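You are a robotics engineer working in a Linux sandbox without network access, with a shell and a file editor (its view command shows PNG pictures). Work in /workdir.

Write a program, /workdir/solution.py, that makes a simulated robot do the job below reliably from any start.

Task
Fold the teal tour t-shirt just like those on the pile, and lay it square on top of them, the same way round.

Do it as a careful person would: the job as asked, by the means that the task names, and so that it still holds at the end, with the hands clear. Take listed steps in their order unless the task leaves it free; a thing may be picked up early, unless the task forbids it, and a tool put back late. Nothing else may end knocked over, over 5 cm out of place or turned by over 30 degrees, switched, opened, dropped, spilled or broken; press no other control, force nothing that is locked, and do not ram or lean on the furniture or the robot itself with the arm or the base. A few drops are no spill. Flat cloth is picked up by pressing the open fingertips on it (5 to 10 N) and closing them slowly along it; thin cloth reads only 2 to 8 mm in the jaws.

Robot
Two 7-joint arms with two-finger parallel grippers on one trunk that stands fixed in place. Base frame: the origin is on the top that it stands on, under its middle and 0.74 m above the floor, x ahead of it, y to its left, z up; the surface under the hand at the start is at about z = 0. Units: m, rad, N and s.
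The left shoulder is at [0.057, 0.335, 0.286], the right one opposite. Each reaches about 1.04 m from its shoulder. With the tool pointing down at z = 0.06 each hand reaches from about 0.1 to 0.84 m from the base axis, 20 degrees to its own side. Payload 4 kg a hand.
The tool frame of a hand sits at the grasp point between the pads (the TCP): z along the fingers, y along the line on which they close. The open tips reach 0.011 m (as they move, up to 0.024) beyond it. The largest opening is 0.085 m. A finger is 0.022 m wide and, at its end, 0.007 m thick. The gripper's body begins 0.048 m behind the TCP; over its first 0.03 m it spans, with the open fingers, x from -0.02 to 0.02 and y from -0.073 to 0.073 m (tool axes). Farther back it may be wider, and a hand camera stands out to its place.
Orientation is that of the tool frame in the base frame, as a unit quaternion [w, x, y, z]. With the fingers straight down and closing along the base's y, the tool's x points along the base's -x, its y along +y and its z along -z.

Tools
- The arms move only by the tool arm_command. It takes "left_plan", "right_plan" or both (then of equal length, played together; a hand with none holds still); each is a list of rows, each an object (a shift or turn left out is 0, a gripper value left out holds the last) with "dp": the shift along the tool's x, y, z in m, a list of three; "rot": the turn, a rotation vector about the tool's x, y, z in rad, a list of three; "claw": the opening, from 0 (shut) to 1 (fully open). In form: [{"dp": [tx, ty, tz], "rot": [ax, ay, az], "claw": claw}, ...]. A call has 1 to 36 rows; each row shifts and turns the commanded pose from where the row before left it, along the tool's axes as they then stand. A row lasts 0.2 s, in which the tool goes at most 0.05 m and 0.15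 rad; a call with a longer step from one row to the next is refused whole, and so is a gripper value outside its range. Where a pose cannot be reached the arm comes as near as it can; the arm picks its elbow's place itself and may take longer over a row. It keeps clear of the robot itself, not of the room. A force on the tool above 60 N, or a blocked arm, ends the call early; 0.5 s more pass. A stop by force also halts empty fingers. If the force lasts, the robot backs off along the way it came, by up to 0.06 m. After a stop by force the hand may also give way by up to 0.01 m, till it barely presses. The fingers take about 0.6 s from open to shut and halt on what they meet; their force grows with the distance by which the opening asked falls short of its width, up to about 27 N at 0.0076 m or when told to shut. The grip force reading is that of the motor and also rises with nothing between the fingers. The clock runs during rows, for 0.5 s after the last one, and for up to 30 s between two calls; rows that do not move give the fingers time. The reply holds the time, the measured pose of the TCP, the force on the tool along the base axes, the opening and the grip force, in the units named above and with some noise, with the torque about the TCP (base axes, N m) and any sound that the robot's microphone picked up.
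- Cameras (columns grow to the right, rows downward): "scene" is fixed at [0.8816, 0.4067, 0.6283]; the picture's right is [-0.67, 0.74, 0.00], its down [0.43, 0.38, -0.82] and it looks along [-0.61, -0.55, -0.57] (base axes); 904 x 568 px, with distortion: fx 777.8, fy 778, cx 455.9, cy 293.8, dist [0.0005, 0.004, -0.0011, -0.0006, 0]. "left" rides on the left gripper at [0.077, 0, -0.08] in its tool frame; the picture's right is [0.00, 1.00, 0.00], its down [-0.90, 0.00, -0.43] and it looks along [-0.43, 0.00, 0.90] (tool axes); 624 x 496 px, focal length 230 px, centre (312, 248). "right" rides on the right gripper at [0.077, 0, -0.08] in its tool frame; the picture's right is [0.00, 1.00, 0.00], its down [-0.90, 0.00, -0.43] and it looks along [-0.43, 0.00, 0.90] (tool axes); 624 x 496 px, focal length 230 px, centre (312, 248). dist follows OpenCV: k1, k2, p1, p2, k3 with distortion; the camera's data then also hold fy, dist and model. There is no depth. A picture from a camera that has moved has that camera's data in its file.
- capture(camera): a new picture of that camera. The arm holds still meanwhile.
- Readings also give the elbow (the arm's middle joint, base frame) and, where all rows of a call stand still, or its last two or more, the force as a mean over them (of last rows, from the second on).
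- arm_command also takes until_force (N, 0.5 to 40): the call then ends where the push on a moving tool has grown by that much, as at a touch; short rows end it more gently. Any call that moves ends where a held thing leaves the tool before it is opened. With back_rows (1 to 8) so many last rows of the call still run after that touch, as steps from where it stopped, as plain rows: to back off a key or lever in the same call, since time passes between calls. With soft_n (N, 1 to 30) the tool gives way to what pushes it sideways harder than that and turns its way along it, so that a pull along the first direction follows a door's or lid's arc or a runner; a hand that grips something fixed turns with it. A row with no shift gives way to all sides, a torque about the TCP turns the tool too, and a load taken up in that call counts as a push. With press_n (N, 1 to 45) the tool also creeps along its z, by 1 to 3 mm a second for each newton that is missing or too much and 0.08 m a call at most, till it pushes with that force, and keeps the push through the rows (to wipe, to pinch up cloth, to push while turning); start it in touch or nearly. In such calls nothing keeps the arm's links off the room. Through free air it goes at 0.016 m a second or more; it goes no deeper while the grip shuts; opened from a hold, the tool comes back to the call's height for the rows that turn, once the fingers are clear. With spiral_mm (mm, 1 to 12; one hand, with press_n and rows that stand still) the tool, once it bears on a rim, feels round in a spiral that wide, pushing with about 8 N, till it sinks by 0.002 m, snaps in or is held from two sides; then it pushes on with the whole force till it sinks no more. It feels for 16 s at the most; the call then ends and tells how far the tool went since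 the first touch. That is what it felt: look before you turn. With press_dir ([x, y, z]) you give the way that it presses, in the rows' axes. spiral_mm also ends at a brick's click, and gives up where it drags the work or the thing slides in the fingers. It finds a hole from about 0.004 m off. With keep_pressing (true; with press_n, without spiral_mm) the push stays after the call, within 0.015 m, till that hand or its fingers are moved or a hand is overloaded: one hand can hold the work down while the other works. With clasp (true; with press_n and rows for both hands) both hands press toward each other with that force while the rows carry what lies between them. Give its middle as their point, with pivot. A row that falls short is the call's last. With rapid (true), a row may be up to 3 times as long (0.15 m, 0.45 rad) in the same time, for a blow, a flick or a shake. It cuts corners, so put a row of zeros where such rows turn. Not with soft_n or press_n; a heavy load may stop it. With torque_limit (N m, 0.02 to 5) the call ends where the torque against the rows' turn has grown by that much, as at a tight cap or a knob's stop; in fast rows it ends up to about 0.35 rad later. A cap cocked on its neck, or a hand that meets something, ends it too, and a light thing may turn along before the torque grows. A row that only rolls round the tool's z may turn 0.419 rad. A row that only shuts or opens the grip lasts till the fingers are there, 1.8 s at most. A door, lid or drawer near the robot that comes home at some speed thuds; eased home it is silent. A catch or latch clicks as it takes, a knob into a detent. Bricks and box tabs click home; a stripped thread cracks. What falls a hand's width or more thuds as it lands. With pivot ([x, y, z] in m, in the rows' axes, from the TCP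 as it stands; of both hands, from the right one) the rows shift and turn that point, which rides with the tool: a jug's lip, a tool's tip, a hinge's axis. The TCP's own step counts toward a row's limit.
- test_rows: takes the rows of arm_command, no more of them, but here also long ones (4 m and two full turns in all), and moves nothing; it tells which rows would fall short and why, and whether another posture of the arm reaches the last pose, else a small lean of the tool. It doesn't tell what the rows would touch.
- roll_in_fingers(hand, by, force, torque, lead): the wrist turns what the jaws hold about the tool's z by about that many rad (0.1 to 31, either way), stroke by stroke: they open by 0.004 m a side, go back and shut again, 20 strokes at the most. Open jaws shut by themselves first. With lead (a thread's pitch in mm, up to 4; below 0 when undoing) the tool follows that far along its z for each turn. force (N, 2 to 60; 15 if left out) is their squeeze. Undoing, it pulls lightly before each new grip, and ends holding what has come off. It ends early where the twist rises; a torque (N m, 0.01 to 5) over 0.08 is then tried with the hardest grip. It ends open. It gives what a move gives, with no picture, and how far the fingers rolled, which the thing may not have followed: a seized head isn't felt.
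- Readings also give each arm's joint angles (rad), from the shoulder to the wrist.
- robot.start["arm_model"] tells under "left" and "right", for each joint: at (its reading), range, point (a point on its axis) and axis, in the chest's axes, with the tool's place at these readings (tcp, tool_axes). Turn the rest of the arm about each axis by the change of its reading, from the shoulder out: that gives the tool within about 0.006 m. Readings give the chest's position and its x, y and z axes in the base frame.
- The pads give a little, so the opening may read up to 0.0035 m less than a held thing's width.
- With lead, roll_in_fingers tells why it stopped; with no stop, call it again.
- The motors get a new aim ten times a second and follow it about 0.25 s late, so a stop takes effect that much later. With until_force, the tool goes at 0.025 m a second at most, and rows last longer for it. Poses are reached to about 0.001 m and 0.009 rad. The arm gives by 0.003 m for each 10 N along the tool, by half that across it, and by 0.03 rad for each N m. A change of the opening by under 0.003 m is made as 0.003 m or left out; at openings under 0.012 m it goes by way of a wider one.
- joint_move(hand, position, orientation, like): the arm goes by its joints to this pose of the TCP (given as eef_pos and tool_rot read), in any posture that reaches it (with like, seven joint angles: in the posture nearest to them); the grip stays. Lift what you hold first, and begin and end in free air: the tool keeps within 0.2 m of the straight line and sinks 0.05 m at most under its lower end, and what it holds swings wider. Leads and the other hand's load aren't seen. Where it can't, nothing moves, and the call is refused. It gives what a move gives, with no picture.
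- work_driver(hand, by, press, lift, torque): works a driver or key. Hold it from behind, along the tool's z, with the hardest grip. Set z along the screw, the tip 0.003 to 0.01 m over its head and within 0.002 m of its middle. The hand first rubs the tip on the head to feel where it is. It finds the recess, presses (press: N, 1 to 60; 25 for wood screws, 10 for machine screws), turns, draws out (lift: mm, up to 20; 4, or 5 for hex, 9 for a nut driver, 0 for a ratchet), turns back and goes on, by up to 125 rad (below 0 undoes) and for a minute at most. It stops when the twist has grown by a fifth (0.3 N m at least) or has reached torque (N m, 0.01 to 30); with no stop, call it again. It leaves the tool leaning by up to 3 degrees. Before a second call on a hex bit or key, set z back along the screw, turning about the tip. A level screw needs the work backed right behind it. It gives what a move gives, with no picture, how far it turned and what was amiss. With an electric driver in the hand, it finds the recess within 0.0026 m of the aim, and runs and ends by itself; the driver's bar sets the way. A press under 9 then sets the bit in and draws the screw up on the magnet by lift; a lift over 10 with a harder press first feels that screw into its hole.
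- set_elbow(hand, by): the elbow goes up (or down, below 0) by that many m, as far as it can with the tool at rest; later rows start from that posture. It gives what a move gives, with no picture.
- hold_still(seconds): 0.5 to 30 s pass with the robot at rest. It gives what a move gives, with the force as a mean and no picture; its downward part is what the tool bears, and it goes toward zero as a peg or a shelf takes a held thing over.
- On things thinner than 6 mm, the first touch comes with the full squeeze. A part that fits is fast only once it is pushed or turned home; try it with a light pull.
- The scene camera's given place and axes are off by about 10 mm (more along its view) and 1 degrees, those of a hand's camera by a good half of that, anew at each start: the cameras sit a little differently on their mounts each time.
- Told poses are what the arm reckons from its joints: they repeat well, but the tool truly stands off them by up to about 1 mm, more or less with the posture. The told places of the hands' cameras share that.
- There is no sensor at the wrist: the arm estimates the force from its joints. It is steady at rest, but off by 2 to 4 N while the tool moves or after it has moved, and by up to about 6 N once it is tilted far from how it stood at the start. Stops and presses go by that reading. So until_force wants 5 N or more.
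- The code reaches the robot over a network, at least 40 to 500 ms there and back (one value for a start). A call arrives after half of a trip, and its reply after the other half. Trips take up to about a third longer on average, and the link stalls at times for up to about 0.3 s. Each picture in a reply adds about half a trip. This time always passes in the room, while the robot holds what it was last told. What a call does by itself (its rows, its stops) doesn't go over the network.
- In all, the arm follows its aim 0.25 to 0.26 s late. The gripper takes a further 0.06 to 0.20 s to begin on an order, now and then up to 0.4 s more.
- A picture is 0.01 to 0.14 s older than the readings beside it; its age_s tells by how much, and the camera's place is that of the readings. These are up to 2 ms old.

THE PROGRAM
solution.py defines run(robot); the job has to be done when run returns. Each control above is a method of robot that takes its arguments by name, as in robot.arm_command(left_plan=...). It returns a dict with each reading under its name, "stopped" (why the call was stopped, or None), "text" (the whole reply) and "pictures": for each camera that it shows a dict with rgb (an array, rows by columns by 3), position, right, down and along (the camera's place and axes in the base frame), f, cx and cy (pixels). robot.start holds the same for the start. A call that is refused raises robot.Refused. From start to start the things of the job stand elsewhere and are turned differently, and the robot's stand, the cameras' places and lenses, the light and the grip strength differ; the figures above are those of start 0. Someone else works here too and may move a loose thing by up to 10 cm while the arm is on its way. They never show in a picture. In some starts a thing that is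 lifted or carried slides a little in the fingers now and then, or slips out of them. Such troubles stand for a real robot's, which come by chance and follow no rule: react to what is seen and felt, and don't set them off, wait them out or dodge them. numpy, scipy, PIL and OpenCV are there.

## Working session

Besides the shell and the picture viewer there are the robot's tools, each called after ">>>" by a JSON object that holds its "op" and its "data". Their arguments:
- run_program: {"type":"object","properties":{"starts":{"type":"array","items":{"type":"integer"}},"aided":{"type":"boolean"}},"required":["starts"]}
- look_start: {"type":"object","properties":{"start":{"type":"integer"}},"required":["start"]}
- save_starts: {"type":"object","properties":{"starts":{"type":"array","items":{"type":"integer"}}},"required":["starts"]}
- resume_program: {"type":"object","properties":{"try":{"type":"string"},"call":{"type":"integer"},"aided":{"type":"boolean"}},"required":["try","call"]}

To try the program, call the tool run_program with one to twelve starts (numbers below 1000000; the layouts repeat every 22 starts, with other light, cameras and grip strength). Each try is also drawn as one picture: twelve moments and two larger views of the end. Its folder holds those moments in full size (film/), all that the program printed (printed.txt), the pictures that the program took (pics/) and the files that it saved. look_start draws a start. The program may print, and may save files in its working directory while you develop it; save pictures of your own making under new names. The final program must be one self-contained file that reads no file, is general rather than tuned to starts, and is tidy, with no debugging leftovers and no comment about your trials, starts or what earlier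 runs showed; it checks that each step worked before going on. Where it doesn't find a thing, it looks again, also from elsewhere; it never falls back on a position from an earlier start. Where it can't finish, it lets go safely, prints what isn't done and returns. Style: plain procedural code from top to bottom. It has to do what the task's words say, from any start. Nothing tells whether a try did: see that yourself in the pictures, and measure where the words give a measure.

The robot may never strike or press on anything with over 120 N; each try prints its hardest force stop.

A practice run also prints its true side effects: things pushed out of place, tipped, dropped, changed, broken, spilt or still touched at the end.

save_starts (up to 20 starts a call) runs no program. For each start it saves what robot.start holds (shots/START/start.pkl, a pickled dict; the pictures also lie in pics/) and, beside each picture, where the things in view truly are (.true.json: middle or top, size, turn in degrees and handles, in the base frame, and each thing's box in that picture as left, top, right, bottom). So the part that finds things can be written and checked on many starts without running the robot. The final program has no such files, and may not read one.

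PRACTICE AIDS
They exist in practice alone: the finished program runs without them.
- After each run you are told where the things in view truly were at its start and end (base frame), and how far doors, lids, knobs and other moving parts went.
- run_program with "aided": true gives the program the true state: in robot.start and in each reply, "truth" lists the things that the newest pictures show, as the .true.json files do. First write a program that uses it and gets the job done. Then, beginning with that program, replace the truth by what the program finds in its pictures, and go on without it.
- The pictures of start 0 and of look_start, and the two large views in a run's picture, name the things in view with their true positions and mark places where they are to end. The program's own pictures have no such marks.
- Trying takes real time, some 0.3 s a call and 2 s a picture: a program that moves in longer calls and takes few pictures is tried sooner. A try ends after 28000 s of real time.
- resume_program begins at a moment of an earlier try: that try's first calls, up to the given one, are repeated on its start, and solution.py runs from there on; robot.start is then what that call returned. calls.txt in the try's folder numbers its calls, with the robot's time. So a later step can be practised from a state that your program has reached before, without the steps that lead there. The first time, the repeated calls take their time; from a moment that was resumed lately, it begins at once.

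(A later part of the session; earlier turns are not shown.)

```bash
cd /workdir; cat src/e_steps.py
```

```text
# ---------------------------------------------------------------- looking about

def view_from(hand, p, z):
    """Look down on p with this hand's camera."""
    out = p - BASE[hand]
    travel({hand: goal(hand, np.r_[BASE[hand] + np.clip(norm(out) - 0.1, 0.27, 0.8) * unit(out), z], 0, lean=0.3)})
    return capture(hand)


def over_pile():
    hand = max(HANDS, key=lambda h: SIDE[h] * place(S["pile"], 0, SUN_V)[1] - 0.2 * SIDE[h])
    travel({OTHER[hand]: parked(OTHER[hand])})
    return view_from(hand, place(S["pile"], 0, SUN_V), 0.45)


def measure_pile(views=()):
    """Look at the pile from straight above; with further views, find its height too."""
    for _ in range(3):
        above, before = over_pile(), S["pile"]
        found = find_pile(above, before)
        if found and views:
            S["pile"] = found[0]
            S["top"] = pile_height(above, views)
            found = find_pile(above, before)
        if found:
            S["pile"] = found[0]
            if views:
                S["width"], S["length"] = found[1:]
            if norm(found[0][0] - before[0]) < 0.04:
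                break
    if views and not found:
        raise Mishap("the pile can't be made out")
    if "planned" not in S or norm(S["planned"] - S["pile"][0]) > 0.015:
        S.update(planned=S["pile"][0], hang={h: hang_site(h) for h in HANDS}, halve={side: halve_site(side) for side in SIDES})
        S["spread"] = {(h, side): spread_site(h, side) for h in HANDS for side in SIDES}


def survey():
    """Calibrate the cameras; find the table and the pile."""
    views = []
    for x, y, z, yaw, lean in ((0.45, 0.22, 0.38, 1.5, 0.1), (0.5, 0.17, 0.3, -0.9, 0.2), (0.38, 0.45, 0.5, -0.5, 0.45),
                               (0.42, 0.2, 0.52, 0, 0.2), (0.3, 0.24, 0.6, 0, 0.45)):
        places = {h: np.array([x, SIDE[h] * y - 0.05, z]) for h in HANDS}
        travel({h: goal(h, p, -SIDE[h] * yaw - azimuth(h, p), lean=lean) for h, p in places.items()})
        views += [capture(h) for h in HANDS]
    S["mounts"] = calibrate(views)
    S["table"] = find_table(views[-4:])
    S["inside"] = on_table(GRID)
    found = next(filter(None, (find_pile(view) for view in views[::-1])), None)
    if not found:
        raise Mishap("the pile is not in sight")
    S["pile"], S["width"], S["length"] = found
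    measure_pile(views)
    shirt = find_shirt(views[-2:], 0.01)
    S["shirt"] = shirt["points"].mean(0) if shirt else place(S["hang"]["right"][0], 0, 0.2)


def look(z=0.006):
    """Look at the shirt with both cameras, from over the place where it was last seen or laid."""
    middle = np.clip(S["shirt"], [0.38, -0.35], [0.6, 0.2])
    places = {h: np.r_[middle + [-0.08, SIDE[h] * 0.2], 0.5] for h in HANDS}
    travel({h: goal(h, p, -azimuth(h, p), lean=0.25) for h, p in places.items()})
    views = [capture(h) for h in HANDS]
    wood = materials(from_above(views[1], S["top"]), S["inside"] > 0.03)[1]
    if (wood & (off_pile(GRID) < -0.015)).sum() * RES ** 2 > 0.002:
        measure_pile()
    shirt = find_shirt(views, z)
    if shirt:
        S["shirt"] = shirt["points"].mean(0)
    return shirt


# ---------------------------------------------------------------- spreading the shirt

def ease_at(hand, p):
    """0 where this hand can pinch well, less where it is hard."""
    return (3 * np.minimum(reach(hand, p, 0.16, 0.9), 0) + 0.2 * np.minimum(reach(hand, p), 0)
            + 3 * np.minimum(off_pile(p) - 0.03, 0) + 3 * np.minimum(on_table(p) - 0.01, 0))


def take(hand, shirt, corner):
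    """Pinch the shirt just inside a corner of its outline."""
    inward = unit(shirt["points"][norm(shirt["points"] - corner) < 0.06].mean(0) - corner)
    pinch({hand: grip_pose(hand, np.r_[corner + 0.02 * inward, 0], perp(inward))}, 0.045)


def pick_up():
    """Pinch the shirt, however it lies, where it sticks out most. Gives the hand that holds it."""
    shirt = look(0.01)
    if not shirt:
        S["shirt"] = place(S["pile"], 0, SUN_V)
        shirt = look(0.01)
    if shirt:
        outline = shirt["outline"]
        tried = sum(0.1 * (norm(outline - p) < 0.04) for p in S["tried"])
        scores = {h: norm(outline - S["shirt"]) + ease_at(h, outline) - tried + 4 * S["spread"][h, 1][1] for h in HANDS}
        hand = max(HANDS, key=lambda h: scores[h].max())
        corner = outline[scores[hand].argmax()]
        if off_pile(corner) > 0.03 and off_pile(outline).max() > 0.09:
            S["tried"].append(corner)
            travel({OTHER[hand]: parked(OTHER[hand])})
            take(hand, shirt, corner)
            return hand
    spot = place(S["pile"], 0.04 * (-1) ** len(S["tried"]), 0.07 + 0.08 * (len(S["tried"]) % 3))
    hand = min(HANDS, key=lambda h: norm(spot - BASE[h]))
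    S["tried"].append(spot)
    travel({OTHER[hand]: parked(OTHER[hand])})
    pinch({hand: grip_pose(hand, np.r_[spot, S["top"] + 0.006], S["pile"][1])}, 0.045)
    return hand


def hang(hand, low):
    """Let the shirt hang from this hand, lay its lowest end on the table and take that with the other hand."""
    other, site = OTHER[hand], S["hang"][hand][0]
    if norm(tip(other) - parked(other)[0]) > 0.05:
        rise = [0, 0, max(0.005, 0.2 - tip(other)[2])]
        move([{other: shifted(other, [0, 0, 0.002], JAW)}, {}, {other: shifted(other, rise)}, {other: parked(other)}])
    start, end = [np.array([azimuth(hand, p), norm(p[:2] - BASE[hand]), max(0.4, p[2]), twist])
                  for p, twist in ((tip(hand), twist_of(hand)), (np.r_[place(site, 0, -0.26), 0.8], 0))]
    way = [start + (end - start) * [s, s, min(1, 1.8 * s), s] for s in np.r_[0, eased(15)]]
    move([{hand: goal(hand, np.r_[BASE[hand] + min(r, 0.88) * heading(a), z], twist)} for a, r, z, twist in way], 0.1)
    move([{hand: goal(hand, np.r_[place(site, 0, v), z], 0)} for v, z in ((-0.2, 0.76), (0.1, 0.38 + low / 2), (0.44, low))], 0.055)
    S["shirt"] = place(site, 0, 0.2)
    shirt = holding(hand) and find_shirt([view_from(other, place(site, 0, 0.04), 0.36)], 0.005)
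    if not shirt:
        raise Mishap("the shirt does not hang from the hand")
    outline = shirt["outline"]
    far = norm(outline - tip(hand)[:2]) * (within(site, outline)[1] < 0.36)
    take(other, shirt, outline[(far + 0.3 * ease_at(other, outline)).argmax()])


def lay_between(hand, sleeve):
    """Stretch the shirt between the two held corners and lay it down. Gives the site."""
    site = S["spread"][hand, sleeve][0]
    end = np.r_[site[0], 0, np.pi / 2 + wrap(angle(-sleeve * SIDE[hand] * site[1])), min(max(line()[4], 0.56), 0.66)]
    move([{h: goal(h, np.r_[tip(h)[:2], 0.42], twist_of(h)) for h in HANDS}], 0.07)
    glide(end + np.r_[0.25 * site[1], 0.55, 0, 0])
    move([{h: shifted(h, np.r_[SIDE[h] * (0.735 - end[4]) / 2 * heading(end[3]), 0]) for h in HANDS}], 0.02, until_force=6)
    end[4] = line()[4] - 0.008 * bool(S["reply"]["stopped"])
    lay(end, site[1], [(0.46, 0.44), (0.4, 0.39), (0.07, 0.085), (-0.01, S["top"] + 0.016)])
    let_go(HANDS, -0.03 * site[1])
    S["shirt"] = place(site, 0, 0.2)
    return site


def shoulders(collar):
    """For each side, where to pinch the shoulder and the way in from its edge."""
    frame, run, found = (collar[:2], heading(collar[2])), (HOLD_U - COLLAR_U) / np.cos(SHOULDER_SLOPE), {}
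    for side, slope in ((1, collar[3]), (-1, collar[4])):
        inward = frame[1] * np.cos(slope) - side * perp(frame[1]) * np.sin(slope)
        edge = place(frame, side * (COLLAR_U * collar[5] + run * np.cos(slope)), run * np.sin(slope))
        found[side] = edge + 0.016 * inward, inward
    return found


def sleeves_out(shirt, frame):
    """Whether no sleeve is folded back over or under its shoulder, as far as can be seen."""
    spots = place(frame, np.array([[-0.27], [0.27]]), 0.16)
    return all(norm(shirt["points"] - p).min() < 0.015 or room(p) < 0.03 for p in spots)


def corner_at(shirt, scores):
    """The sharp corner of the shirt's outline that scores best, and its score."""
    outline, disc = shirt["outline"], np.hypot(*np.mgrid[-26:27, -26:27]) <= 26
    covered = field(cv2.filter2D((shirt["mask"] | shirt["hidden"]).astype(np.float32), -1, disc / disc.sum()))(outline)
    scores = scores - 6 * np.maximum(covered - 0.29, 0) + 3 * np.minimum(room(outline) - 0.02, 0)
    return outline[(covered + (norm(outline - outline[scores.argmax()]) > 0.03)).argmin()], scores.max()


def spread():
    """Lay the shirt face up so that both shoulders lie open. Gives each hand's shoulder, and the
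    side of u that the left hand gets."""
    hand = next((h for h in HANDS[::-1] if holding(h)), None)
    if not hand:
        open_hands()
        hand = pick_up()
    hang(hand, 0.34)
    hang(OTHER[hand], 0.44)
    sleeve = 1
    for attempt in range(4):
        site = lay_between(hand, sleeve)
        shirt = look()
        if not shirt:
            break
        outline, (misfit, collar) = shirt["outline"], find_collar(shirt)
        face = 1 if max(ink.sum() for ink in shirt["inks"]) > 15 else -1
        if misfit < 0.0034 and min(collar[3:5]) > 0.25:
            frame, spots = (collar[:2], heading(collar[2])), shoulders(collar)
            tips = {side * face: corner_at(shirt, -norm(outline - place(frame, side * 0.35, 0.15))) for side in SIDES}
            margins = {s: side_margin(s) + 9 * min(both(spots[s][0], spots[-s][0], 0.14, 0.8) + 0.015, 0) for s in SIDES}
            side = max(SIDES, key=lambda s: (margins[s], S["halve"][s][1]))
            if (face > 0 and margins[side] >= -0.012 * (attempt + 1) and sleeves_out(shirt, frame)
                    and min(room(spot) for spot, _ in spots.values()) > 0.02):
                return {h: spots[side * SIDE[h]] for h in HANDS}, side
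        else:
            along, out = within(site, outline)
            corner, score = corner_at(shirt, out + 0.5 * sleeve * along - (out < 0.08))
            tips = {face * (-sleeve if sleeve * within(site, corner)[0] > -0.05 else sleeve): (corner, score)}
        hand, sleeve = max(((h, side) for h in HANDS for side in tips),
                           key=lambda k: ease_at(k[0], tips[k[1]][0]) + tips[k[1]][1] + 3 * min(S["spread"][k][1], 0.03))
        if attempt < 3:
            travel({OTHER[hand]: parked(OTHER[hand])})
            take(hand, shirt, tips[sleeve][0])
            hang(hand, 0.44)
    raise Mishap("the collar does not come to lie open")


# ---------------------------------------------------------------- folding

def lift_line(spots, end, toward, z, opening, least):
    """Pinch at each hand's (place, closing direction) and peel the cloth off the table."""
    later = wrap(end[3] - angle(spots["left"][0] - spots["right"][0]))
    ends = {h: end[:2] + SIDE[h] * end[4] / 2 * heading(end[3]) for h in HANDS}
    pinch({h: grip_pose(h, np.r_[spot, 0], closing, later - azimuth(h, ends[h]) + azimuth(h, spot), spots[OTHER[h]][0])
           for h, (spot, closing) in spots.items()}, opening, least)
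    glide(np.r_[line()[:2] + toward, z, line()[3], end[4]])


def halve(spots, side):
    """Lay the shirt down by its shoulders with the hem folded under. Gives its frame and length."""
    site, wanted = S["halve"][side][0], S["length"] + 0.003
    end = np.r_[place(site, 0, HOLD_V), 0, np.pi / 2 + wrap(angle(side * site[1])), 2 * HOLD_U - 0.01]
    lift_line(spots, end, 0.2 * unit(spots["left"][1] + spots["right"][1]), 0.68, 0.04, 0.0018)
    lay(end, site[1], halve_track(wanted + S["longer"]), SKEW * perp(site[1]))
    let_go(HANDS, -0.02 * site[1])
    S["shirt"] = place(site, 0, SUN_V)
    measure_pile()
    frame, length = halved_frame(look(0.012))
    if abs(length - wanted) < 0.06:
        S["longer"] += 0.6 * (wanted - length)
    if abs(length - wanted) > HALVE_TOLERANCE:
        raise Mishap("the fold across is not in its place")
    return frame, length


def halve_track(length):
    hanging, fold = SHIRT_LENGTH - HOLD_V, length - HOLD_V
    hem = 2 * fold + LOOP - hanging
    return [(hem - 0.12, hanging + 0.01), (hem + 0.2, hanging - 0.1), (fold + 0.04, hanging - fold + hem - 0.02),
            (0.01, 0.024), (0, 0.012)]


def halved_frame(shirt):
    """Frame and length of the halved shirt: square to the fold, from the middle of the collar."""
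    frame = shirt and print_frame(shirt)
    if not frame:
        raise Mishap("the print does not lie on top")
    misfit, collar = find_collar(shirt, frame)
    across, (u, v) = np.linspace(-0.14, 0.14, 15), within(frame, shirt["points"])
    slant, length = np.polyfit(across, [v[abs(u - at) < 0.01].max(initial=0) for at in across], 1)
    if misfit > COLLAR_TOLERANCE or min(collar[3:5]) < 0.12 or abs(slant) > 0.13:
        raise Mishap("the collar does not lie open, or the fold across is not straight")
    down = heading(angle(frame[1]) - np.arctan(slant))
    return (collar[:2], down), (place(frame, 0, length) - collar[:2]) @ down


def slide_pile(middle, down):
    """Push the pile sideways till its middle is there and it points that way, with the right hand's open fingers."""
    pile, start = S["pile"], place(S["pile"], 0, S["length"] / 2)
    side = np.sign((middle - start) @ perp(pile[1]))

    def at(share, back=0.0, up=0.0):
        along = unit(pile[1] + share * (down - pile[1]))
        way = side * perp(along)
        p = start + share * (middle - start) + 0.008 * along - (S["width"] / 2 + 0.018 + back) * way
        out = unit(p - BASE["right"])
        z = turn(np.r_[0.3 * (way @ perp(out)) * out, 0]) @ aim("right", np.r_[p, 0], 0, 0.3 * (way @ out))[:, 2]
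        x = unit(np.cross(np.r_[perp(way), 0], z))
        y = np.cross(z, x)
        return np.r_[p, up + 0.009 + 0.013 * z[2] + 0.046 * abs(y[2]) + 0.011 * abs(x[2])], np.c_[x, y, z], JAW

    def clear(share):
        return 0.03 + 0.1 * max(0, -side * at(share, 0.05)[1][:2, 2] @ perp(pile[1]))

    travel({"left": parked("left"), "right": at(0, clear(0), S["top"] + 0.12)})
    move([{"right": at(0, clear(0), up)} for up in (S["top"] + 0.12, S["top"], 0)], 0.025)
    move([{"right": at(share)} for share in np.linspace(0, 1, 8)] + [{}], 0.015)
    S["pile"] = (middle - S["length"] / 2 * down, down)
    move([{"right": at(1, clear(1), up)} for up in (0.002, S["top"] + 0.12)], 0.03)


def stack(frame, length):
    """Lift the halved shirt along one side's fold line and lay it on the pile with both sides folded under."""
    if shortfall():
        S.setdefault("home", (place(S["pile"], 0, S["length"] / 2), S["pile"][1]))
        slide_pile(place(S["pile"], shortfall(), S["length"] / 2), heading(angle(S["pile"][1]) + 0.08))
        measure_pile()
    half, pile = S["width"] / 2, S["pile"]
    held = {"left": length - 0.018, "right": max(0.07, 2 * length + LOOP - SHIRT_LENGTH + HEM_BITE)}
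    middle = (held["left"] + held["right"] + S["length"] - length) / 2
    end = np.r_[place(pile, half - 0.016, middle), S["top"], np.pi / 2 + wrap(angle(pile[1]) - np.pi / 2),
                held["left"] - held["right"]]
    lift_line({h: (place(frame, half, held[h]), perp(frame[1])) for h in HANDS}, end, -0.25 * perp(frame[1]), 0.58, WIDE_PINCH, 0.0048)
    lean = -aim("left", np.r_[place(pile, -half, length), S["top"] + 0.2], 0)[:2, 2] @ perp(pile[1])
    share = np.clip((lean - 0.5) / 0.4, 0, 1)       # cloth hangs off a leaning tool beyond its tips
    lay(end, -perp(pile[1]), stack_track(), share * (0.085 * perp(pile[1]) - 0.06 * pile[1]), 0.15 * share)
    let_go(HANDS, 0.02 * perp(pile[1]))
    S["shirt"] = place(pile, 0, SUN_V)


def stack_track(lead=0.1):
    hanging, fold = S["width"] / 2 + 0.216, S["width"] + 0.01
    first = 2 * fold + 0.012 - hanging
    return [(first - lead - 0.01, hanging + lead + 0.01), (fold + 0.015, hanging - fold - 0.015 + first), (0.01, 0.032), (0, 0.02)]


def check():
    """See that the shirt lies square on the pile. With each fold that is redone, a little more may pass."""
    S["stacked"] += 1
    image, pile, slack = from_above(over_pile(), S["top"] + 0.022), S["pile"], 0.002 * min(S["stacked"] - 1, 3)
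    mask = materials(image, S["inside"] > 0.03)[0] & (S["inside"] > -0.15) & (off_pile(GRID) < 0.15)
    if not any(norm(place(f, 0, SUN_V) - place(pile, 0, SUN_V)) < 0.02 + slack and f[1] @ pile[1] > np.cos(0.13)
               for f in find_prints(ink_in(image, mask))):
        raise Mishap("the shirt does not lie square on the pile")
    u, v = within(pile, contour(ndi.binary_opening(mask, iterations=2)))
    rows, columns = np.linspace(0.06, S["length"] - 0.02, 15), np.linspace(-0.12, 0.12, 15)
    beyond = np.array([[np.max(side * u[abs(v - at) < 0.009], initial=0) - S["width"] / 2 for at in rows] for side in SIDES]
                      + [[np.max(v[abs(u - at) < 0.005], initial=0) - S["length"] for at in columns],
                         [np.max((top_edge(u) - v)[abs(u - at) < 0.005], initial=-1) for at in columns]])
    edges = np.median(beyond, 1)
    oversize = edges.reshape(2, 2).sum(1) - 0.005
    if max(abs(edges).max(), abs(oversize).max()) > 0.018 + slack:
        raise Mishap("the shirt does not match the pile in size and edges")
    if beyond.max() > 0.024 + slack or (beyond.max(1) - edges).max() > 0.017 + slack / 2:
        raise Mishap("cloth sticks out of the folded shirt")


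def withdraw():
    """Put down what is still held, push the pile back if it was fetched, and take the hands away."""
    for hand in HANDS:
        if holding(hand):
            move([{OTHER[hand]: shifted(OTHER[hand], [0, 0, 0.05], JAW)}, {}, {OTHER[hand]: parked(OTHER[hand])}])
            site = S["hang"][hand][0]
            move([{hand: goal(hand, np.r_[p, z], twist_of(hand))} for p, z in
                  ((tip(hand)[:2], 0.6), (place(site, 0, 0.15), 0.6), (place(site, 0, 0.25), 0.1))], 0.06)
    open_hands()
    if "home" in S:
        slide_pile(*S["home"])
    travel({h: parked(h) for h in HANDS})


def run(robot):
    S.clear()
    S.update(robot=robot, reply=robot.start, top=0.05, longer=0.01, stacked=0, tried=[])
    problem = None
    for _ in range(ATTEMPTS):
        try:
            if "shirt" not in S:
                survey()
            stack(*halve(*spread()))
            check()
            problem = None
        except (Mishap, robot.Refused) as mishap:
            problem = mishap
        if not problem or S["reply"]["time"] - robot.start["time"] > TIME_LIMIT:
            break
    try:
        withdraw()
    except (Mishap, robot.Refused) as mishap:
        print("The hands could not be taken clear:", mishap)
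    print(f"The shirt is not folded neatly on the pile: {problem}" if problem else "The shirt lies folded on the pile.")
```

```bash
cd /workdir; cat dev/tail.py dev/x20.py; cat dev/story.py; python3 dev/story.py 'runs/020_*'
```

```text
# ======== development logging ========
import time, pickle, traceback
D = {'k': 0, 't0': time.time(), 'T': None, 'P': None}
def log(*a):
    with open('log.txt', 'a') as f: print(*a, file=f)
def r3(v): return np.round(np.array(v, float), 3).tolist()
def truth(r):
    layers = [(r3(x['centre']), x['yaw']) for x in r.get('truth') or [] if 'folded' in x['name'] and 'teal' not in x['name']]
    if layers: D['layers'] = layers
    for x in r.get('truth') or []:
        if 'teal' in x['name']: D['T'] = x
        elif 'folded' in x['name'] and x['centre'][2] > 0.04:
            if D['P'] is None or D['P']['centre'] != x['centre']: log('   PILE', x['centre'], x['yaw'])
            D['P'] = x
class Spy:
    def __init__(s, robot): s.robot, s.start, s.Refused = robot, robot.start, robot.Refused; truth(robot.start); s.n = 0
    def note(s, r, tag):
        import sys
        f, names = sys._getframe(2), []
        while f and len(names) < 3:
            if f.f_code.co_name not in ('move', 'wrapped', 'sweep'): names.append(f.f_code.co_name)
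            f = f.f_back
        truth(r); S['reply'] = r; s.n += 1
        log(s.n, '<'.join(names[:2]), tag, 'w%.0f' % (time.time() - D['t0']), 't', r.get('time'), (r.get('stopped') or '')[:110], *['| %s %s F%s g%.4f' % (h[0], r3(tip(h)), np.round(r[h + '_contact_force']).astype(int).tolist(), gap(h)) for h in HANDS])
        log('     Q', *[np.round(r[h + '_joint angles'], 2).tolist() for h in HANDS])
        if 'short' in r['text'] or 'clear of' in r['text']: log('   TEXT', r['text'][:300].replace('\n', ' '))
        return r
    def arm_command(s, **k):
        if time.time() - D['t0'] > WALL: raise TimeoutError('wall')
        want = {}
        for h in HANDS:
            p, R = np.array(S['reply'][h + '_eef_pos']), pose(h)[1]
            for row in k.get(h + '_plan', []): p, R = p + R @ row['dp'], R @ turn(row['rot'])
            want[h] = p
        r = s.note(s.robot.arm_command(**k), '/%d' % len(k.get('left_plan') or k['right_plan']))
        e = [norm(want[h] - r[h + '_eef_pos']) for h in HANDS]
        if max(e) > 0.009 and not r['stopped']: log('   ERR', r3(e))
        return r
    def joint_move(s, **k):
        try: return s.note(s.robot.joint_move(**k), k['hand'][0])
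        except s.Refused as e: log('   REFUSED', k['hand'], r3(k['position']), str(e)[:200]); raise
    def capture(s, **k):
        r = s.robot.capture(**k); truth(r); s.n += 1; return r
def save(name, image, marks=(), outline=None, data=None):
    v = np.uint8(np.clip(image, 0, 255)); px = lambda P: tuple(map(int, (np.array(P[:2]) - CORNER)[::-1] / RES + 0.5))
    if outline is not None:
        for P in outline: cv2.circle(v, px(P), 0, (255, 255, 255), -1)
    if D['T']:
        for P in D['T']['own_corners'] + [D['T']['neck']]: cv2.circle(v, px(P), 2, (255, 0, 0), -1)
    for P in marks: cv2.circle(v, px(P), 3, (255, 255, 255), 1)
    D['k'] += 1; D['last'] = ('top%02d_%s.png' % (D['k'], name), v); cv2.imwrite(D['last'][0], v[60:500, 30:620][::-1, ::-1, ::-1])
    pickle.dump(dict(data=data, T=D['T'], P=D['P'], S={k: v for k, v in S.items() if k not in ('robot', 'reply', 'inside')}), open('look%02d_%s.pkl' % (D['k'], name), 'wb'))
    log('  SAVE', D['k'], name, D['T'] and {k: D['T'][k] for k in ('own_corners', 'neck', 'top_z', 'corners')})
def mark(points, colour=(255, 255, 0)):
    if 'last' in D:
        for P in points: cv2.circle(D['last'][1], tuple(map(int, (np.array(P[:2]) - CORNER)[::-1] / RES + 0.5)), 3, colour, 1)
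        cv2.imwrite(D['last'][0], D['last'][1][60:500, 30:620][::-1, ::-1, ::-1])
def hook(name, after=None, before=None):
    old = globals()[name]
    def wrapped(*a, **k):
        if before: before(*a, **k)
        try: r = old(*a, **k)
        except Mishap as e:
            if not hasattr(e, 'told'): e.told = 1; log('  MISHAP', name, e)
            raise
        if after: after(r, *a, **k)
        return r
    globals()[name] = wrapped
def stage(name): return lambda *a, **k: (D.update(stage=name), log('==', name))
for n in ('pick_up', 'hang', 'lay_between', 'halve', 'stack', 'check', 'survey'): hook(n, before=stage(n))
hook('spread')
hook('check', lambda r: log('  CHECK passed'))
hook('find_shirt', lambda r, views, z: save(D['stage'], from_above(views[-1], z), outline=r and r['outline'][::2], data=views))
hook('find_collar', lambda r, s, *a: log('  COLLAR %.4f' % r[0], r[1] is not None and r3(r[1])))
hook('pinch', before=lambda poses, *a: mark([p[0] for p in poses.values()]))
hook('lay_between', lambda r, h, u: log('  LINE', h, u, r3(r), 'held', D.get('held')))
hook('lay_between', before=lambda *a: D.update(held=D['T'] and ['%s %.2f' % (['h0', 'h1', 'u0', 'u1'][d.argmin()], d.min()) for d in [norm(np.array(D['T']['own_corners']) - tip(h)) for h in HANDS]]))
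hook('spread', lambda r: log('  SPREAD side', r[1]))
def told_pile(r, *a):
    log('  PILEFIT', r3(place(S['pile'], 0, S['length'] / 2)), '%.1f' % (np.degrees(angle(S['pile'][1])) + 90), r3([S['width'], S['length'], S['top']]), 'margins', [round(float(v[1]), 3) for k in ('hang', 'spread', 'halve') for v in S[k].values()])
hook('measure_pile', told_pile)
def in_frame(F):
    T = D['T']
    if not T: return ''
    C = np.array(sorted((r3(within(F, np.array(p[:2]))) for p in T['corners']), key=lambda p: (p[1] > 0.2, p[0])))
    return 'corners %s hem %s sleeves %s neck %s top %.3f open %.2f' % (C.tolist(), *[sorted(r3(within(F, np.array(p[:2]))) for p in Q) for Q in (T['own_corners'][:2], T['own_corners'][2:], [T['neck']])], T['top_z'], T['lies_open'])
hook('halved_frame', lambda r, s: log('  HALVED L %.3f' % r[1], 'top', r3([within(r[0], s['points'])[1][abs(within(r[0], s['points'])[0] - a) < 0.005].min(initial=1) for a in (-.2, -.137, -.077, 0, .077, .137, .2)]), in_frame(r[0])))
def side_view():
    if not SIDEVIEW or norm(place(S['pile'], 0.25, 0.18) - BASE['left']) < 0.62: return []
    travel({'right': parked('right')}); travel({'left': goal('left', np.r_[place(S['pile'], 0.25, 0.18), 0.11], 0, lean=1.25)}); return [capture('left')]
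def result(name):
    view = over_pile(); image = from_above(view, S['top'] + 0.015); extra = [view] + side_view()
    save(name, image, outline=folded_outline(S['pile'], S['width'], S['length']), data=extra)
    mask = materials(image, S['inside'] > 0.03)[0] & (S['inside'] > -0.1) & (off_pile(GRID) < 0.15)
    for f in find_prints(ink_in(image, mask)): log('  RESULT sun', r3(within(S['pile'], place(f, 0, SUN_V))), 'turn %.1f' % np.degrees(wrap(angle(f[1]) - angle(S['pile'][1]))))
    log('  RESULT', name, 'out %.3f' % off_pile(contour(ndi.binary_opening(mask, iterations=2))).max(), in_frame(S['pile']))
def after_stack(r, *a):
    result('stacked')
    D['stacks'] = D.get('stacks', 0) + 1
    if D['stacks'] >= STACKS: globals()['TIME_LIMIT'] = 0
hook('stack', after_stack)
hook('slide_pile', lambda r, m, d: (log('  SLID', r3(m), '%.1f' % (np.degrees(angle(d)) + 90)), view_from('right', place(S['pile'], 0, SUN_V), 0.45), log('  LAYERS', D.get('layers'))), lambda *a: log('== slide', D.get('layers')))
real_run = run
def run(robot):
    D['t0'] = time.time()
    try: variant(robot); real_run(Spy(robot))
    except Exception: log(traceback.format_exc()); print(traceback.format_exc()[-400:])
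WALL, STACKS, SIDEVIEW = 3300, 1, []
def variant(robot): pass
WALL, SIDEVIEW = 5600, 1
import sys,glob,re
for d in sorted(glob.glob(sys.argv[1]),key=lambda d:int(d.split('start')[-1])):
    out=[];w=0
    for l in open(d+'/log.txt'):
        m=re.search(r' w(\d+) t',l)
        if m: w=m.group(1)
        s=l.strip()
        if s.startswith('=='): out.append({'hang':'h','pick_up':'P','lay_between':'L','survey':''}.get(s.split()[1],s.split()[1].upper()+'@%s'%w))
        elif s.startswith('LINE'): out.append(re.sub(r"LINE (\w)\w+ (-?1) .*held (.*)",r"\1\2\3",s).replace("'",""))
        elif s.startswith('COLLAR'): out.append('c'+s.split()[1][3:]+'(%s)'%','.join(x.strip()[:4] for x in s.split(',')[3:5]))
        elif s.startswith('MISHAP'): out.append('!!'+s[7:70]+'\n    ')
        elif s.startswith(('HALVED','VARIANT','SPREAD')): out.append(' '.join(s.split()[:3]))
        elif s.startswith('TEXT'): out.append('T')
    print(d.split('start')[-1],'(%d)'%(int(d.split('start')[-1])%22),' '.join(out),'END@%s'%w)
110 (0)  P h h L T l1[u1 0.17, h1 0.08] c055(-0.2,0.84) h L T l1[h0 0.01, u0 0.01] c029(0.49,0.48) h L l-1[u1 0.01, h1 0.01] c017(0.44,0.52) SPREAD side -1 HALVE@1746 c028(0.54,0.27) HALVED L 0.347 STACK@1941 CHECK@2152 !!check the shirt does not lie square on the pile
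     END@2167
111 (1)  P h h L T l1[u1 0.03, h1 0.04] c029(0.60,0.29) h L T l1[u0 0.01, h0 0.03] c013(0.45,0.45) SPREAD side 1 HALVE@1360 c008(0.41,0.43) HALVED L 0.357 STACK@1591 CHECK@1803 END@1818
112 (2)  P h h L l1[u0 0.02, h0 0.02] c096(0.72,0.55) h L l1[h1 0.02, u1 0.07] c019(0.52,0.50) h L T r-1[h1 0.01, u1 0.07] c019(0.54,0.46) SPREAD side 1 HALVE@1873 c011(0.46,0.46) HALVED L 0.370 STACK@2042 CHECK@2223 END@2230
115 (5)  P h h L T T l1[u0 0.19, h1 0.02] c051(0.68,0.92) h L r1[u1 0.04, h0 0.17] c049(0.18,0.60) h L l-1[u1 0.01, h1 0.02] c022(0.59,0.38) SPREAD side -1 HALVE@1830 c028(0.50,0.20) HALVED L 0.342 !!halve the fold across is not in its place
     P h h L T l1[h0 0.04, u0 0.00] c020(0.52,0.48) h L r-1[h1 0.01, u1 0.02] c026(0.52,0.52) SPREAD side 1 HALVE@2860 c022(0.61,0.48) !!halved_frame the collar does not lie open, or the fold across i
     P h h L T l1[h1 0.03, u1 0.00] c013(0.49,0.43) h L r1[h0 0.03, u0 0.01] c017(0.47,0.47) SPREAD side -1 HALVE@3809 c025(0.60,0.39) HALVED L 0.380 !!halve the fold across is not in its place
     P h h L T T l1[u1 0.03, h1 0.02] c025(0.44,0.54) h L r1[h0 0.03, u0 0.01] c021(0.47,0.46) SPREAD side -1 HALVE@4641 c029(0.57,0.35) HALVED L 0.370 STACK@4797 CHECK@4988 !!check the shirt does not lie square on the pile
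     END@5003
118 (8)  P h h L T l1[u0 0.01, h0 0.02] c048(0.60,1.18) h L T r-1[h1 0.03, u1 0.01] c023(0.51,0.46) SPREAD side 1 HALVE@1449 c019(0.50,0.47) HALVED L 0.373 !!halve the fold across is not in its place
     P h h L T l1[u1 0.08, h1 0.02] c059(0.53,1.16) h L T r-1[h1 0.02, u1 0.00] c031(0.51,0.50) SPREAD side 1 HALVE@2524 c024(0.49,0.58) HALVED L 0.370 STACK@2699 CHECK@2901 !!check the shirt does not lie square on the pile
     END@2911
121 (11)  P h h L T l1[u1 0.01, h1 0.04] c067(0.03,0.77) h L T l1[u1 0.17, h1 0.02] c062(1.17,-0.3) h L T r-1[h1 0.00, u1 0.01] c024(0.40,0.48) SPREAD side 1 HALVE@1737 c015(0.45,0.29) HALVED L 0.342 !!halve the fold across is not in its place
     P h h L T l1[u0 0.04, h0 0.03] c028(0.32,0.49) h L l1[u0 0.05, h0 0.02] c023(0.42,0.48) h L l1[u0 0.03, h0 0.02] c041(0.51,0.45) h L T l1[u1 0.28, h0 0.02] c062(0.61,0.41) !!spread the collar does not come to lie open
     P h h L T l1[u1 0.02, h1 0.02] c051(0.68,-0.4) h L l-1[u1 0.03, h1 0.02] c021(0.45,0.53) SPREAD side -1 HALVE@4446 c024(0.55,0.55) HALVED L 0.380 !!halve the fold across is not in its place
     P h h L T l1[u0 0.01, h0 0.01] c064(-0.0,-0.0) h L l1[u0 0.01, h0 0.03] c013(0.47,0.52) h L T l1[u0 0.01, h0 0.02] c019(0.49,0.47) SPREAD side 1 HALVE@5552 END@5614
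123 (13)  P h h L T l1[u1 0.10, h1 0.10] c041(0.61,1.02) h L T l1[h0 0.01, u0 0.00] c028(0.46,0.48) h L l-1[u1 0.01, h1 0.02] c045(-0.0,-0.2) h L T r-1[u1 0.01, u0 0.02] c062(0.45,1.26) !!spread the collar does not come to lie open
     P h h L T l1[h0 0.02, u0 0.05] c036(0.51,0.46) h L l-1[u1 0.01, h1 0.02] c017(0.47,0.47) SPREAD side -1 HALVE@2816 c013(0.48,0.47) HALVED L 0.363 STACK@3054 CHECK@3268 END@3277
124 (14)  P h h L l1[u1 0.03, h1 0.02] c025(0.44,0.49) h L l-1[u1 0.03, h1 0.02] c055(0.02,-0.2) h L l1[u1 0.29, h1 0.02] c060(1.22,0.15) h L r1[u0 0.02, h0 0.01] c113(0.36,0.93) !!spread the collar does not come to lie open
     P h h !!hang stopped in row 5 (right hand): the held thing left the too
     P h h L l1[h0 0.02, u0 0.06] c029(0.56,0.52) h L T r-1[h1 0.02, u1 0.01] c045(0.45,0.56) h L l1[u0 0.02, h0 0.02] c020(0.53,0.60) SPREAD side 1 HALVE@3688 c025(0.55,0.33) HALVED L 0.350 STACK@3928 CHECK@4076 !!check cloth sticks out of the folded shirt
     END@4085
125 (15)  P h h L T l1[u1 0.01, h1 0.02] c025(0.55,0.48) h L l-1[u1 0.03, h1 0.04] c018(0.43,0.55) SPREAD side -1 HALVE@1421 c023(0.37,0.53) HALVED L 0.338 !!halve the fold across is not in its place
     P h h L T l1[u1 0.08, h1 0.03] c046(1.32,0.63) h L l-1[h0 0.01, u0 0.03] c043(1.33,-0.2) h L l-1[u1 0.02, h1 0.02] c017(0.50,0.47) SPREAD side -1 HALVE@3200 c022(0.42,0.25) HALVED L 0.348 STACK@3436 SLIDE@3436 CHECK@3615 !!check the shirt does not lie square on the pile
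     SLIDE@3623 END@3670
127 (17)  P h h L T T l1[u1 0.14, h1 0.05] c073(0.89,0.36) h L l-1[u1 0.02, h1 0.01] c018(0.44,0.43) SPREAD side -1 HALVE@1404 c010(0.32,0.41) HALVED L 0.339 !!halve the fold across is not in its place
     P h h L T l1[h0 0.02, u0 0.00] c053(0.05,1.61) h L l-1[u1 0.01, h1 0.02] c016(0.54,0.59) SPREAD side -1 HALVE@2683 c012(0.35,0.43) !!halved_frame the collar does not lie open, or the fold across i
     P h h L l1[u1 0.02, h1 0.02] c017(0.37,0.33) h L l-1[u1 0.03, h1 0.02] c018(0.42,0.45) h L T r-1[h0 0.03, u0 0.01] c015(0.49,0.45) h L l-1[u1 0.00, h1 0.03] c048(0.58,0.37) !!spread the collar does not come to lie open
     P h h L l1[u1 0.01, h1 0.02] c013(0.42,0.44) h L l-1[u1 0.03, h1 0.02] c018(0.43,0.46) h L T r-1[h0 0.03, u0 0.01] c019(0.50,0.47) h L END@5623
128 (18)  P h h !!hang stopped in row 12 (right hand): the held thing left the to
     P h h !!hang stopped in row 19 (right hand): the held thing left the to
     P !!pinch the fingers caught too little cloth
     P !!pinch the fingers caught too little cloth
     P !!pinch the fingers caught too little cloth
     P !!pinch the fingers caught too little cloth
     P !!pinch the fingers caught too little cloth
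     P !!pinch the fingers caught too little cloth
     P !!pinch the fingers caught too little cloth
     P !!pinch the fingers caught too little cloth
     P !!pinch the fingers caught too little cloth
     P T !!pinch the fingers caught too little cloth
     P !!pinch the fingers caught too little cloth
     P !!pinch the fingers caught too little cloth
     P !!pinch the fingers caught too little cloth
     END@1587
130 (20)  P h h L T l1[u1 0.05, h1 0.02] c033(0.54,0.49) h L T r-1[h1 0.01, u1 0.04] c027(0.48,0.53) h L T r-1[h1 0.01, u1 0.03] c021(0.40,0.52) SPREAD side 1 HALVE@1810 c021(0.49,0.54) HALVED L 0.353 STACK@2002 SLIDE@2002 T CHECK@2242 SLIDE@2253 END@2326
```

```bash
cd /workdir; cat dev/chk.py; python3 dev/chk.py 'runs/020_*'; grep -h RESULT runs/020_*/log.txt | head -40
```

```text
import sys,glob,pickle,re,os
exec(''.join(open('/workdir/src/%s.py'%n).read() for n in('a_base','b_move','c_see','d_plan','e_steps')))
for d in sorted(glob.glob(sys.argv[1]),key=lambda d:int(d.split('start')[-1])):
    for f in sorted(glob.glob(d+'/look*stacked.pkl')):
        L=pickle.load(open(f,'rb')); S.clear(); S.update(L['S']); S['inside']=on_table(GRID); P=S['pile']
        C=np.array(sorted((within(P,np.array(p[:2]))+(p[2],) for p in L['T']['corners']),key=lambda p:(p[1]>0.2,p[0]))) if L['T'] else 0
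        print(d[5:],np.round([S['width'],S['length'],S['top']],3),np.round(C,3).tolist(), 'cam',np.round(within(P,np.array(L['data'][0][1]['position'][:2])),2),round(L['data'][0][1]['position'][2],2))
        for dz in (0.022,):
            im=from_above(L['data'][0],S['top']+dz); m=materials(im,S['inside']>0.03)[0]&(S['inside']>-0.15)&(off_pile(GRID)<0.15)
            u,v=within(P,contour(ndi.binary_opening(m,iterations=2)))
            vs=np.linspace(0.06,S['length']-0.02,7); us=np.linspace(-0.12,0.12,7)
            print('   far ',np.round([u[abs(v-a)<0.005].min() for a in vs],3),'near',np.round([u[abs(v-a)<0.005].max() for a in vs],3))
            print('   foot',np.round([v[abs(u-a)<0.005].max() for a in us],3),'top',np.round([v[abs(u-a)<0.005].min()-top_edge(a) for a in us],3))
020_start110 [0.273 0.357 0.053] [[-0.13, 0.023, 0.076], [0.145, 0.026, 0.075], [-0.106, 0.345, 0.113], [0.138, 0.349, 0.077]] cam [0.02 0.12] 0.57
   far  [-0.135 -0.138 -0.141 -0.14  -0.137 -0.135 -0.126] near [0.143 0.141 0.141 0.143 0.144 0.146 0.143]
   foot [0.361 0.364 0.355 0.351 0.349 0.353 0.358] top [-0.002  0.01  -0.01  -0.008 -0.007 -0.002 -0.011]
020_start111 [0.272 0.357 0.055] [[-0.137, 0.018, 0.069], [0.134, 0.016, 0.067], [-0.115, 0.363, 0.085], [0.132, 0.355, 0.076]] cam [0.03 0.13] 0.57
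   far  [-0.133 -0.132 -0.132 -0.131 -0.129 -0.128 -0.126] near [0.141 0.142 0.142 0.14  0.138 0.138 0.137]
   foot [0.365 0.367 0.363 0.359 0.353 0.353 0.356] top [-0.004  0.007 -0.008 -0.002 -0.001 -0.001 -0.008]
020_start112 [0.274 0.358 0.052] [[-0.144, 0.019, 0.068], [0.13, 0.04, 0.071], [-0.133, 0.352, 0.086], [0.129, 0.369, 0.077]] cam [0.02 0.12] 0.57
   far  [-0.141 -0.141 -0.142 -0.143 -0.143 -0.142 -0.14 ] near [0.139 0.135 0.142 0.141 0.141 0.143 0.14 ]
   foot [0.367 0.364 0.363 0.365 0.369 0.378 0.378] top [-0.009 -0.001 -0.01  -0.003  0.001  0.004  0.006]
020_start115 [0.275 0.358 0.05 ] [[-0.15, 0.034, 0.064], [0.118, 0.034, 0.073], [-0.115, 0.356, 0.077], [0.124, 0.37, 0.079]] cam [0.05 0.15] 0.57
   far  [-0.142 -0.131 -0.131 -0.128 -0.127 -0.132 -0.131] near [0.139 0.139 0.139 0.136 0.135 0.135 0.135]
   foot [0.364 0.369 0.366 0.365 0.365 0.369 0.375] top [ 0.001  0.002 -0.002 -0.001 -0.002  0.012  0.013]
020_start118 [0.27  0.356 0.053] [[-0.143, 0.029, 0.083], [0.103, 0.023, 0.069], [-0.129, 0.356, 0.081], [0.138, 0.361, 0.079]] cam [0.04 0.13] 0.57
   far  [-0.145 -0.142 -0.141 -0.139 -0.137 -0.136 -0.139] near [0.135 0.135 0.137 0.138 0.139 0.139 0.137]
   foot [0.361 0.362 0.363 0.364 0.368 0.371 0.363] top [ 0.004  0.015 -0.     0.005  0.005  0.014  0.018]
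020_start123 [0.274 0.359 0.053] [[-0.132, 0.022, 0.079], [0.103, 0.022, 0.069], [-0.124, 0.363, 0.08], [0.135, 0.364, 0.083]] cam [0.04 0.13] 0.57
   far  [-0.138 -0.139 -0.14  -0.139 -0.138 -0.134 -0.133] near [0.138 0.139 0.142 0.143 0.144 0.144 0.138]
   foot [0.369 0.366 0.36  0.357 0.358 0.365 0.369] top [-0.007  0.001 -0.006 -0.006 -0.007  0.002  0.014]
020_start124 [0.272 0.357 0.052] [[-0.143, 0.025, 0.078], [0.136, 0.019, 0.057], [-0.136, 0.343, 0.086], [0.134, 0.352, 0.071]] cam [0.03 0.13] 0.57
   far  [-0.149 -0.152 -0.152 -0.152 -0.154 -0.161 -0.151] near [0.14  0.138 0.138 0.136 0.138 0.136 0.136]
   foot [0.356 0.358 0.355 0.353 0.353 0.355 0.351] top [-0.003  0.007 -0.009 -0.004 -0.004 -0.    -0.01 ]
020_start125 [0.273 0.357 0.052] [[-0.128, 0.006, 0.07], [0.133, 0.027, 0.078], [-0.119, 0.335, 0.073], [0.136, 0.342, 0.083]] cam [0.06 0.16] 0.57
   far  [-0.132 -0.134 -0.133 -0.131 -0.131 -0.132 -0.121] near [0.135 0.136 0.14  0.145 0.147 0.146 0.137]
   foot [0.341 0.346 0.349 0.349 0.349 0.352 0.354] top [-0.015  0.001 -0.003  0.001  0.003  0.004 -0.003]
020_start130 [0.272 0.358 0.055] [[-0.14, 0.039, 0.069], [0.136, 0.036, 0.069], [-0.134, 0.365, 0.077], [0.132, 0.354, 0.094]] cam [0.03 0.12] 0.57
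   far  [-0.138 -0.138 -0.139 -0.142 -0.144 -0.145 -0.146] near [0.138 0.14  0.141 0.141 0.142 0.146 0.142]
   foot [0.368 0.366 0.363 0.363 0.363 0.37  0.37 ] top [ 0.011  0.013  0.005  0.003 -0.003  0.017  0.009]
  RESULT sun [0.018, 0.164] turn 0.4
  RESULT stacked out 0.013 corners [[-0.13, 0.023], [0.145, 0.026], [-0.106, 0.345], [0.138, 0.349]] hem [[-0.048, 0.062], [0.018, 0.065]] sleeves [[-0.058, 0.117], [0.007, 0.142]] neck [[0.011, 0.009]] top 0.122 open 0.29
  RESULT sun [0.007, 0.164] turn -0.3
  RESULT stacked out 0.018 corners [[-0.137, 0.018], [0.134, 0.016], [-0.115, 0.363], [0.132, 0.355]] hem [[0.002, 0.09], [0.077, 0.068]] sleeves [[-0.05, 0.126], [-0.002, 0.135]] neck [[0.008, 0.014]] top 0.098 open 0.28
  RESULT sun [0.004, 0.161] turn -1.5
  RESULT stacked out 0.026 corners [[-0.144, 0.019], [0.13, 0.04], [-0.133, 0.352], [0.129, 0.369]] hem [[-0.076, 0.075], [0.015, 0.11]] sleeves [[-0.045, 0.136], [-0.007, 0.148]] neck [[0.005, 0.016]] top 0.102 open 0.30
  RESULT sun [-0.014, 0.161] turn -8.9
  RESULT stacked out 0.021 corners [[-0.15, 0.034], [0.118, 0.034], [-0.115, 0.356], [0.124, 0.37]] hem [[0.053, 0.107], [0.1, 0.074]] sleeves [[-0.033, 0.153], [0.009, 0.126]] neck [[-0.004, 0.016]] top 0.105 open 0.28
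  RESULT sun [0.02, 0.17] turn 4.2
  RESULT stacked out 0.018 corners [[-0.143, 0.029], [0.103, 0.023], [-0.129, 0.356], [0.138, 0.361]] hem [[-0.112, 0.081], [-0.029, 0.106]] sleeves [[-0.071, 0.113], [-0.012, 0.155]] neck [[0.005, 0.033]] top 0.096 open 0.28
  RESULT sun [0.007, 0.167] turn 0.2
  RESULT stacked out 0.013 corners [[-0.132, 0.022], [0.103, 0.022], [-0.124, 0.363], [0.135, 0.364]] hem [[-0.039, 0.065], [0.034, 0.067]] sleeves [[-0.037, 0.14], [-0.006, 0.157]] neck [[0.0, 0.014]] top 0.099 open 0.28
  RESULT sun [0.002, 0.16] turn -0.3
  RESULT stacked out 0.027 corners [[-0.143, 0.025], [0.136, 0.019], [-0.136, 0.343], [0.134, 0.352]] hem [[-0.055, 0.067], [0.044, 0.051]] sleeves [[-0.035, 0.113], [0.008, 0.157]] neck [[0.011, 0.012]] top 0.103 open 0.30
  RESULT sun [-0.011, 0.152] turn -0.3
  RESULT stacked out 0.012 corners [[-0.128, 0.006], [0.133, 0.027], [-0.119, 0.335], [0.136, 0.342]] hem [[0.029, 0.079], [0.068, 0.066]] sleeves [[-0.024, 0.162], [-0.02, 0.13]] neck [[-0.007, 0.016]] top 0.104 open 0.28
  RESULT sun [0.002, 0.185] turn 2.6
  RESULT stacked out 0.016 corners [[-0.14, 0.039], [0.136, 0.036], [-0.134, 0.365], [0.132, 0.354]] hem [[-0.071, 0.069], [0.017, 0.094]] sleeves [[-0.043, 0.121], [0.018, 0.176]] neck [[-0.009, 0.023]] top 0.101 open 0.29
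```

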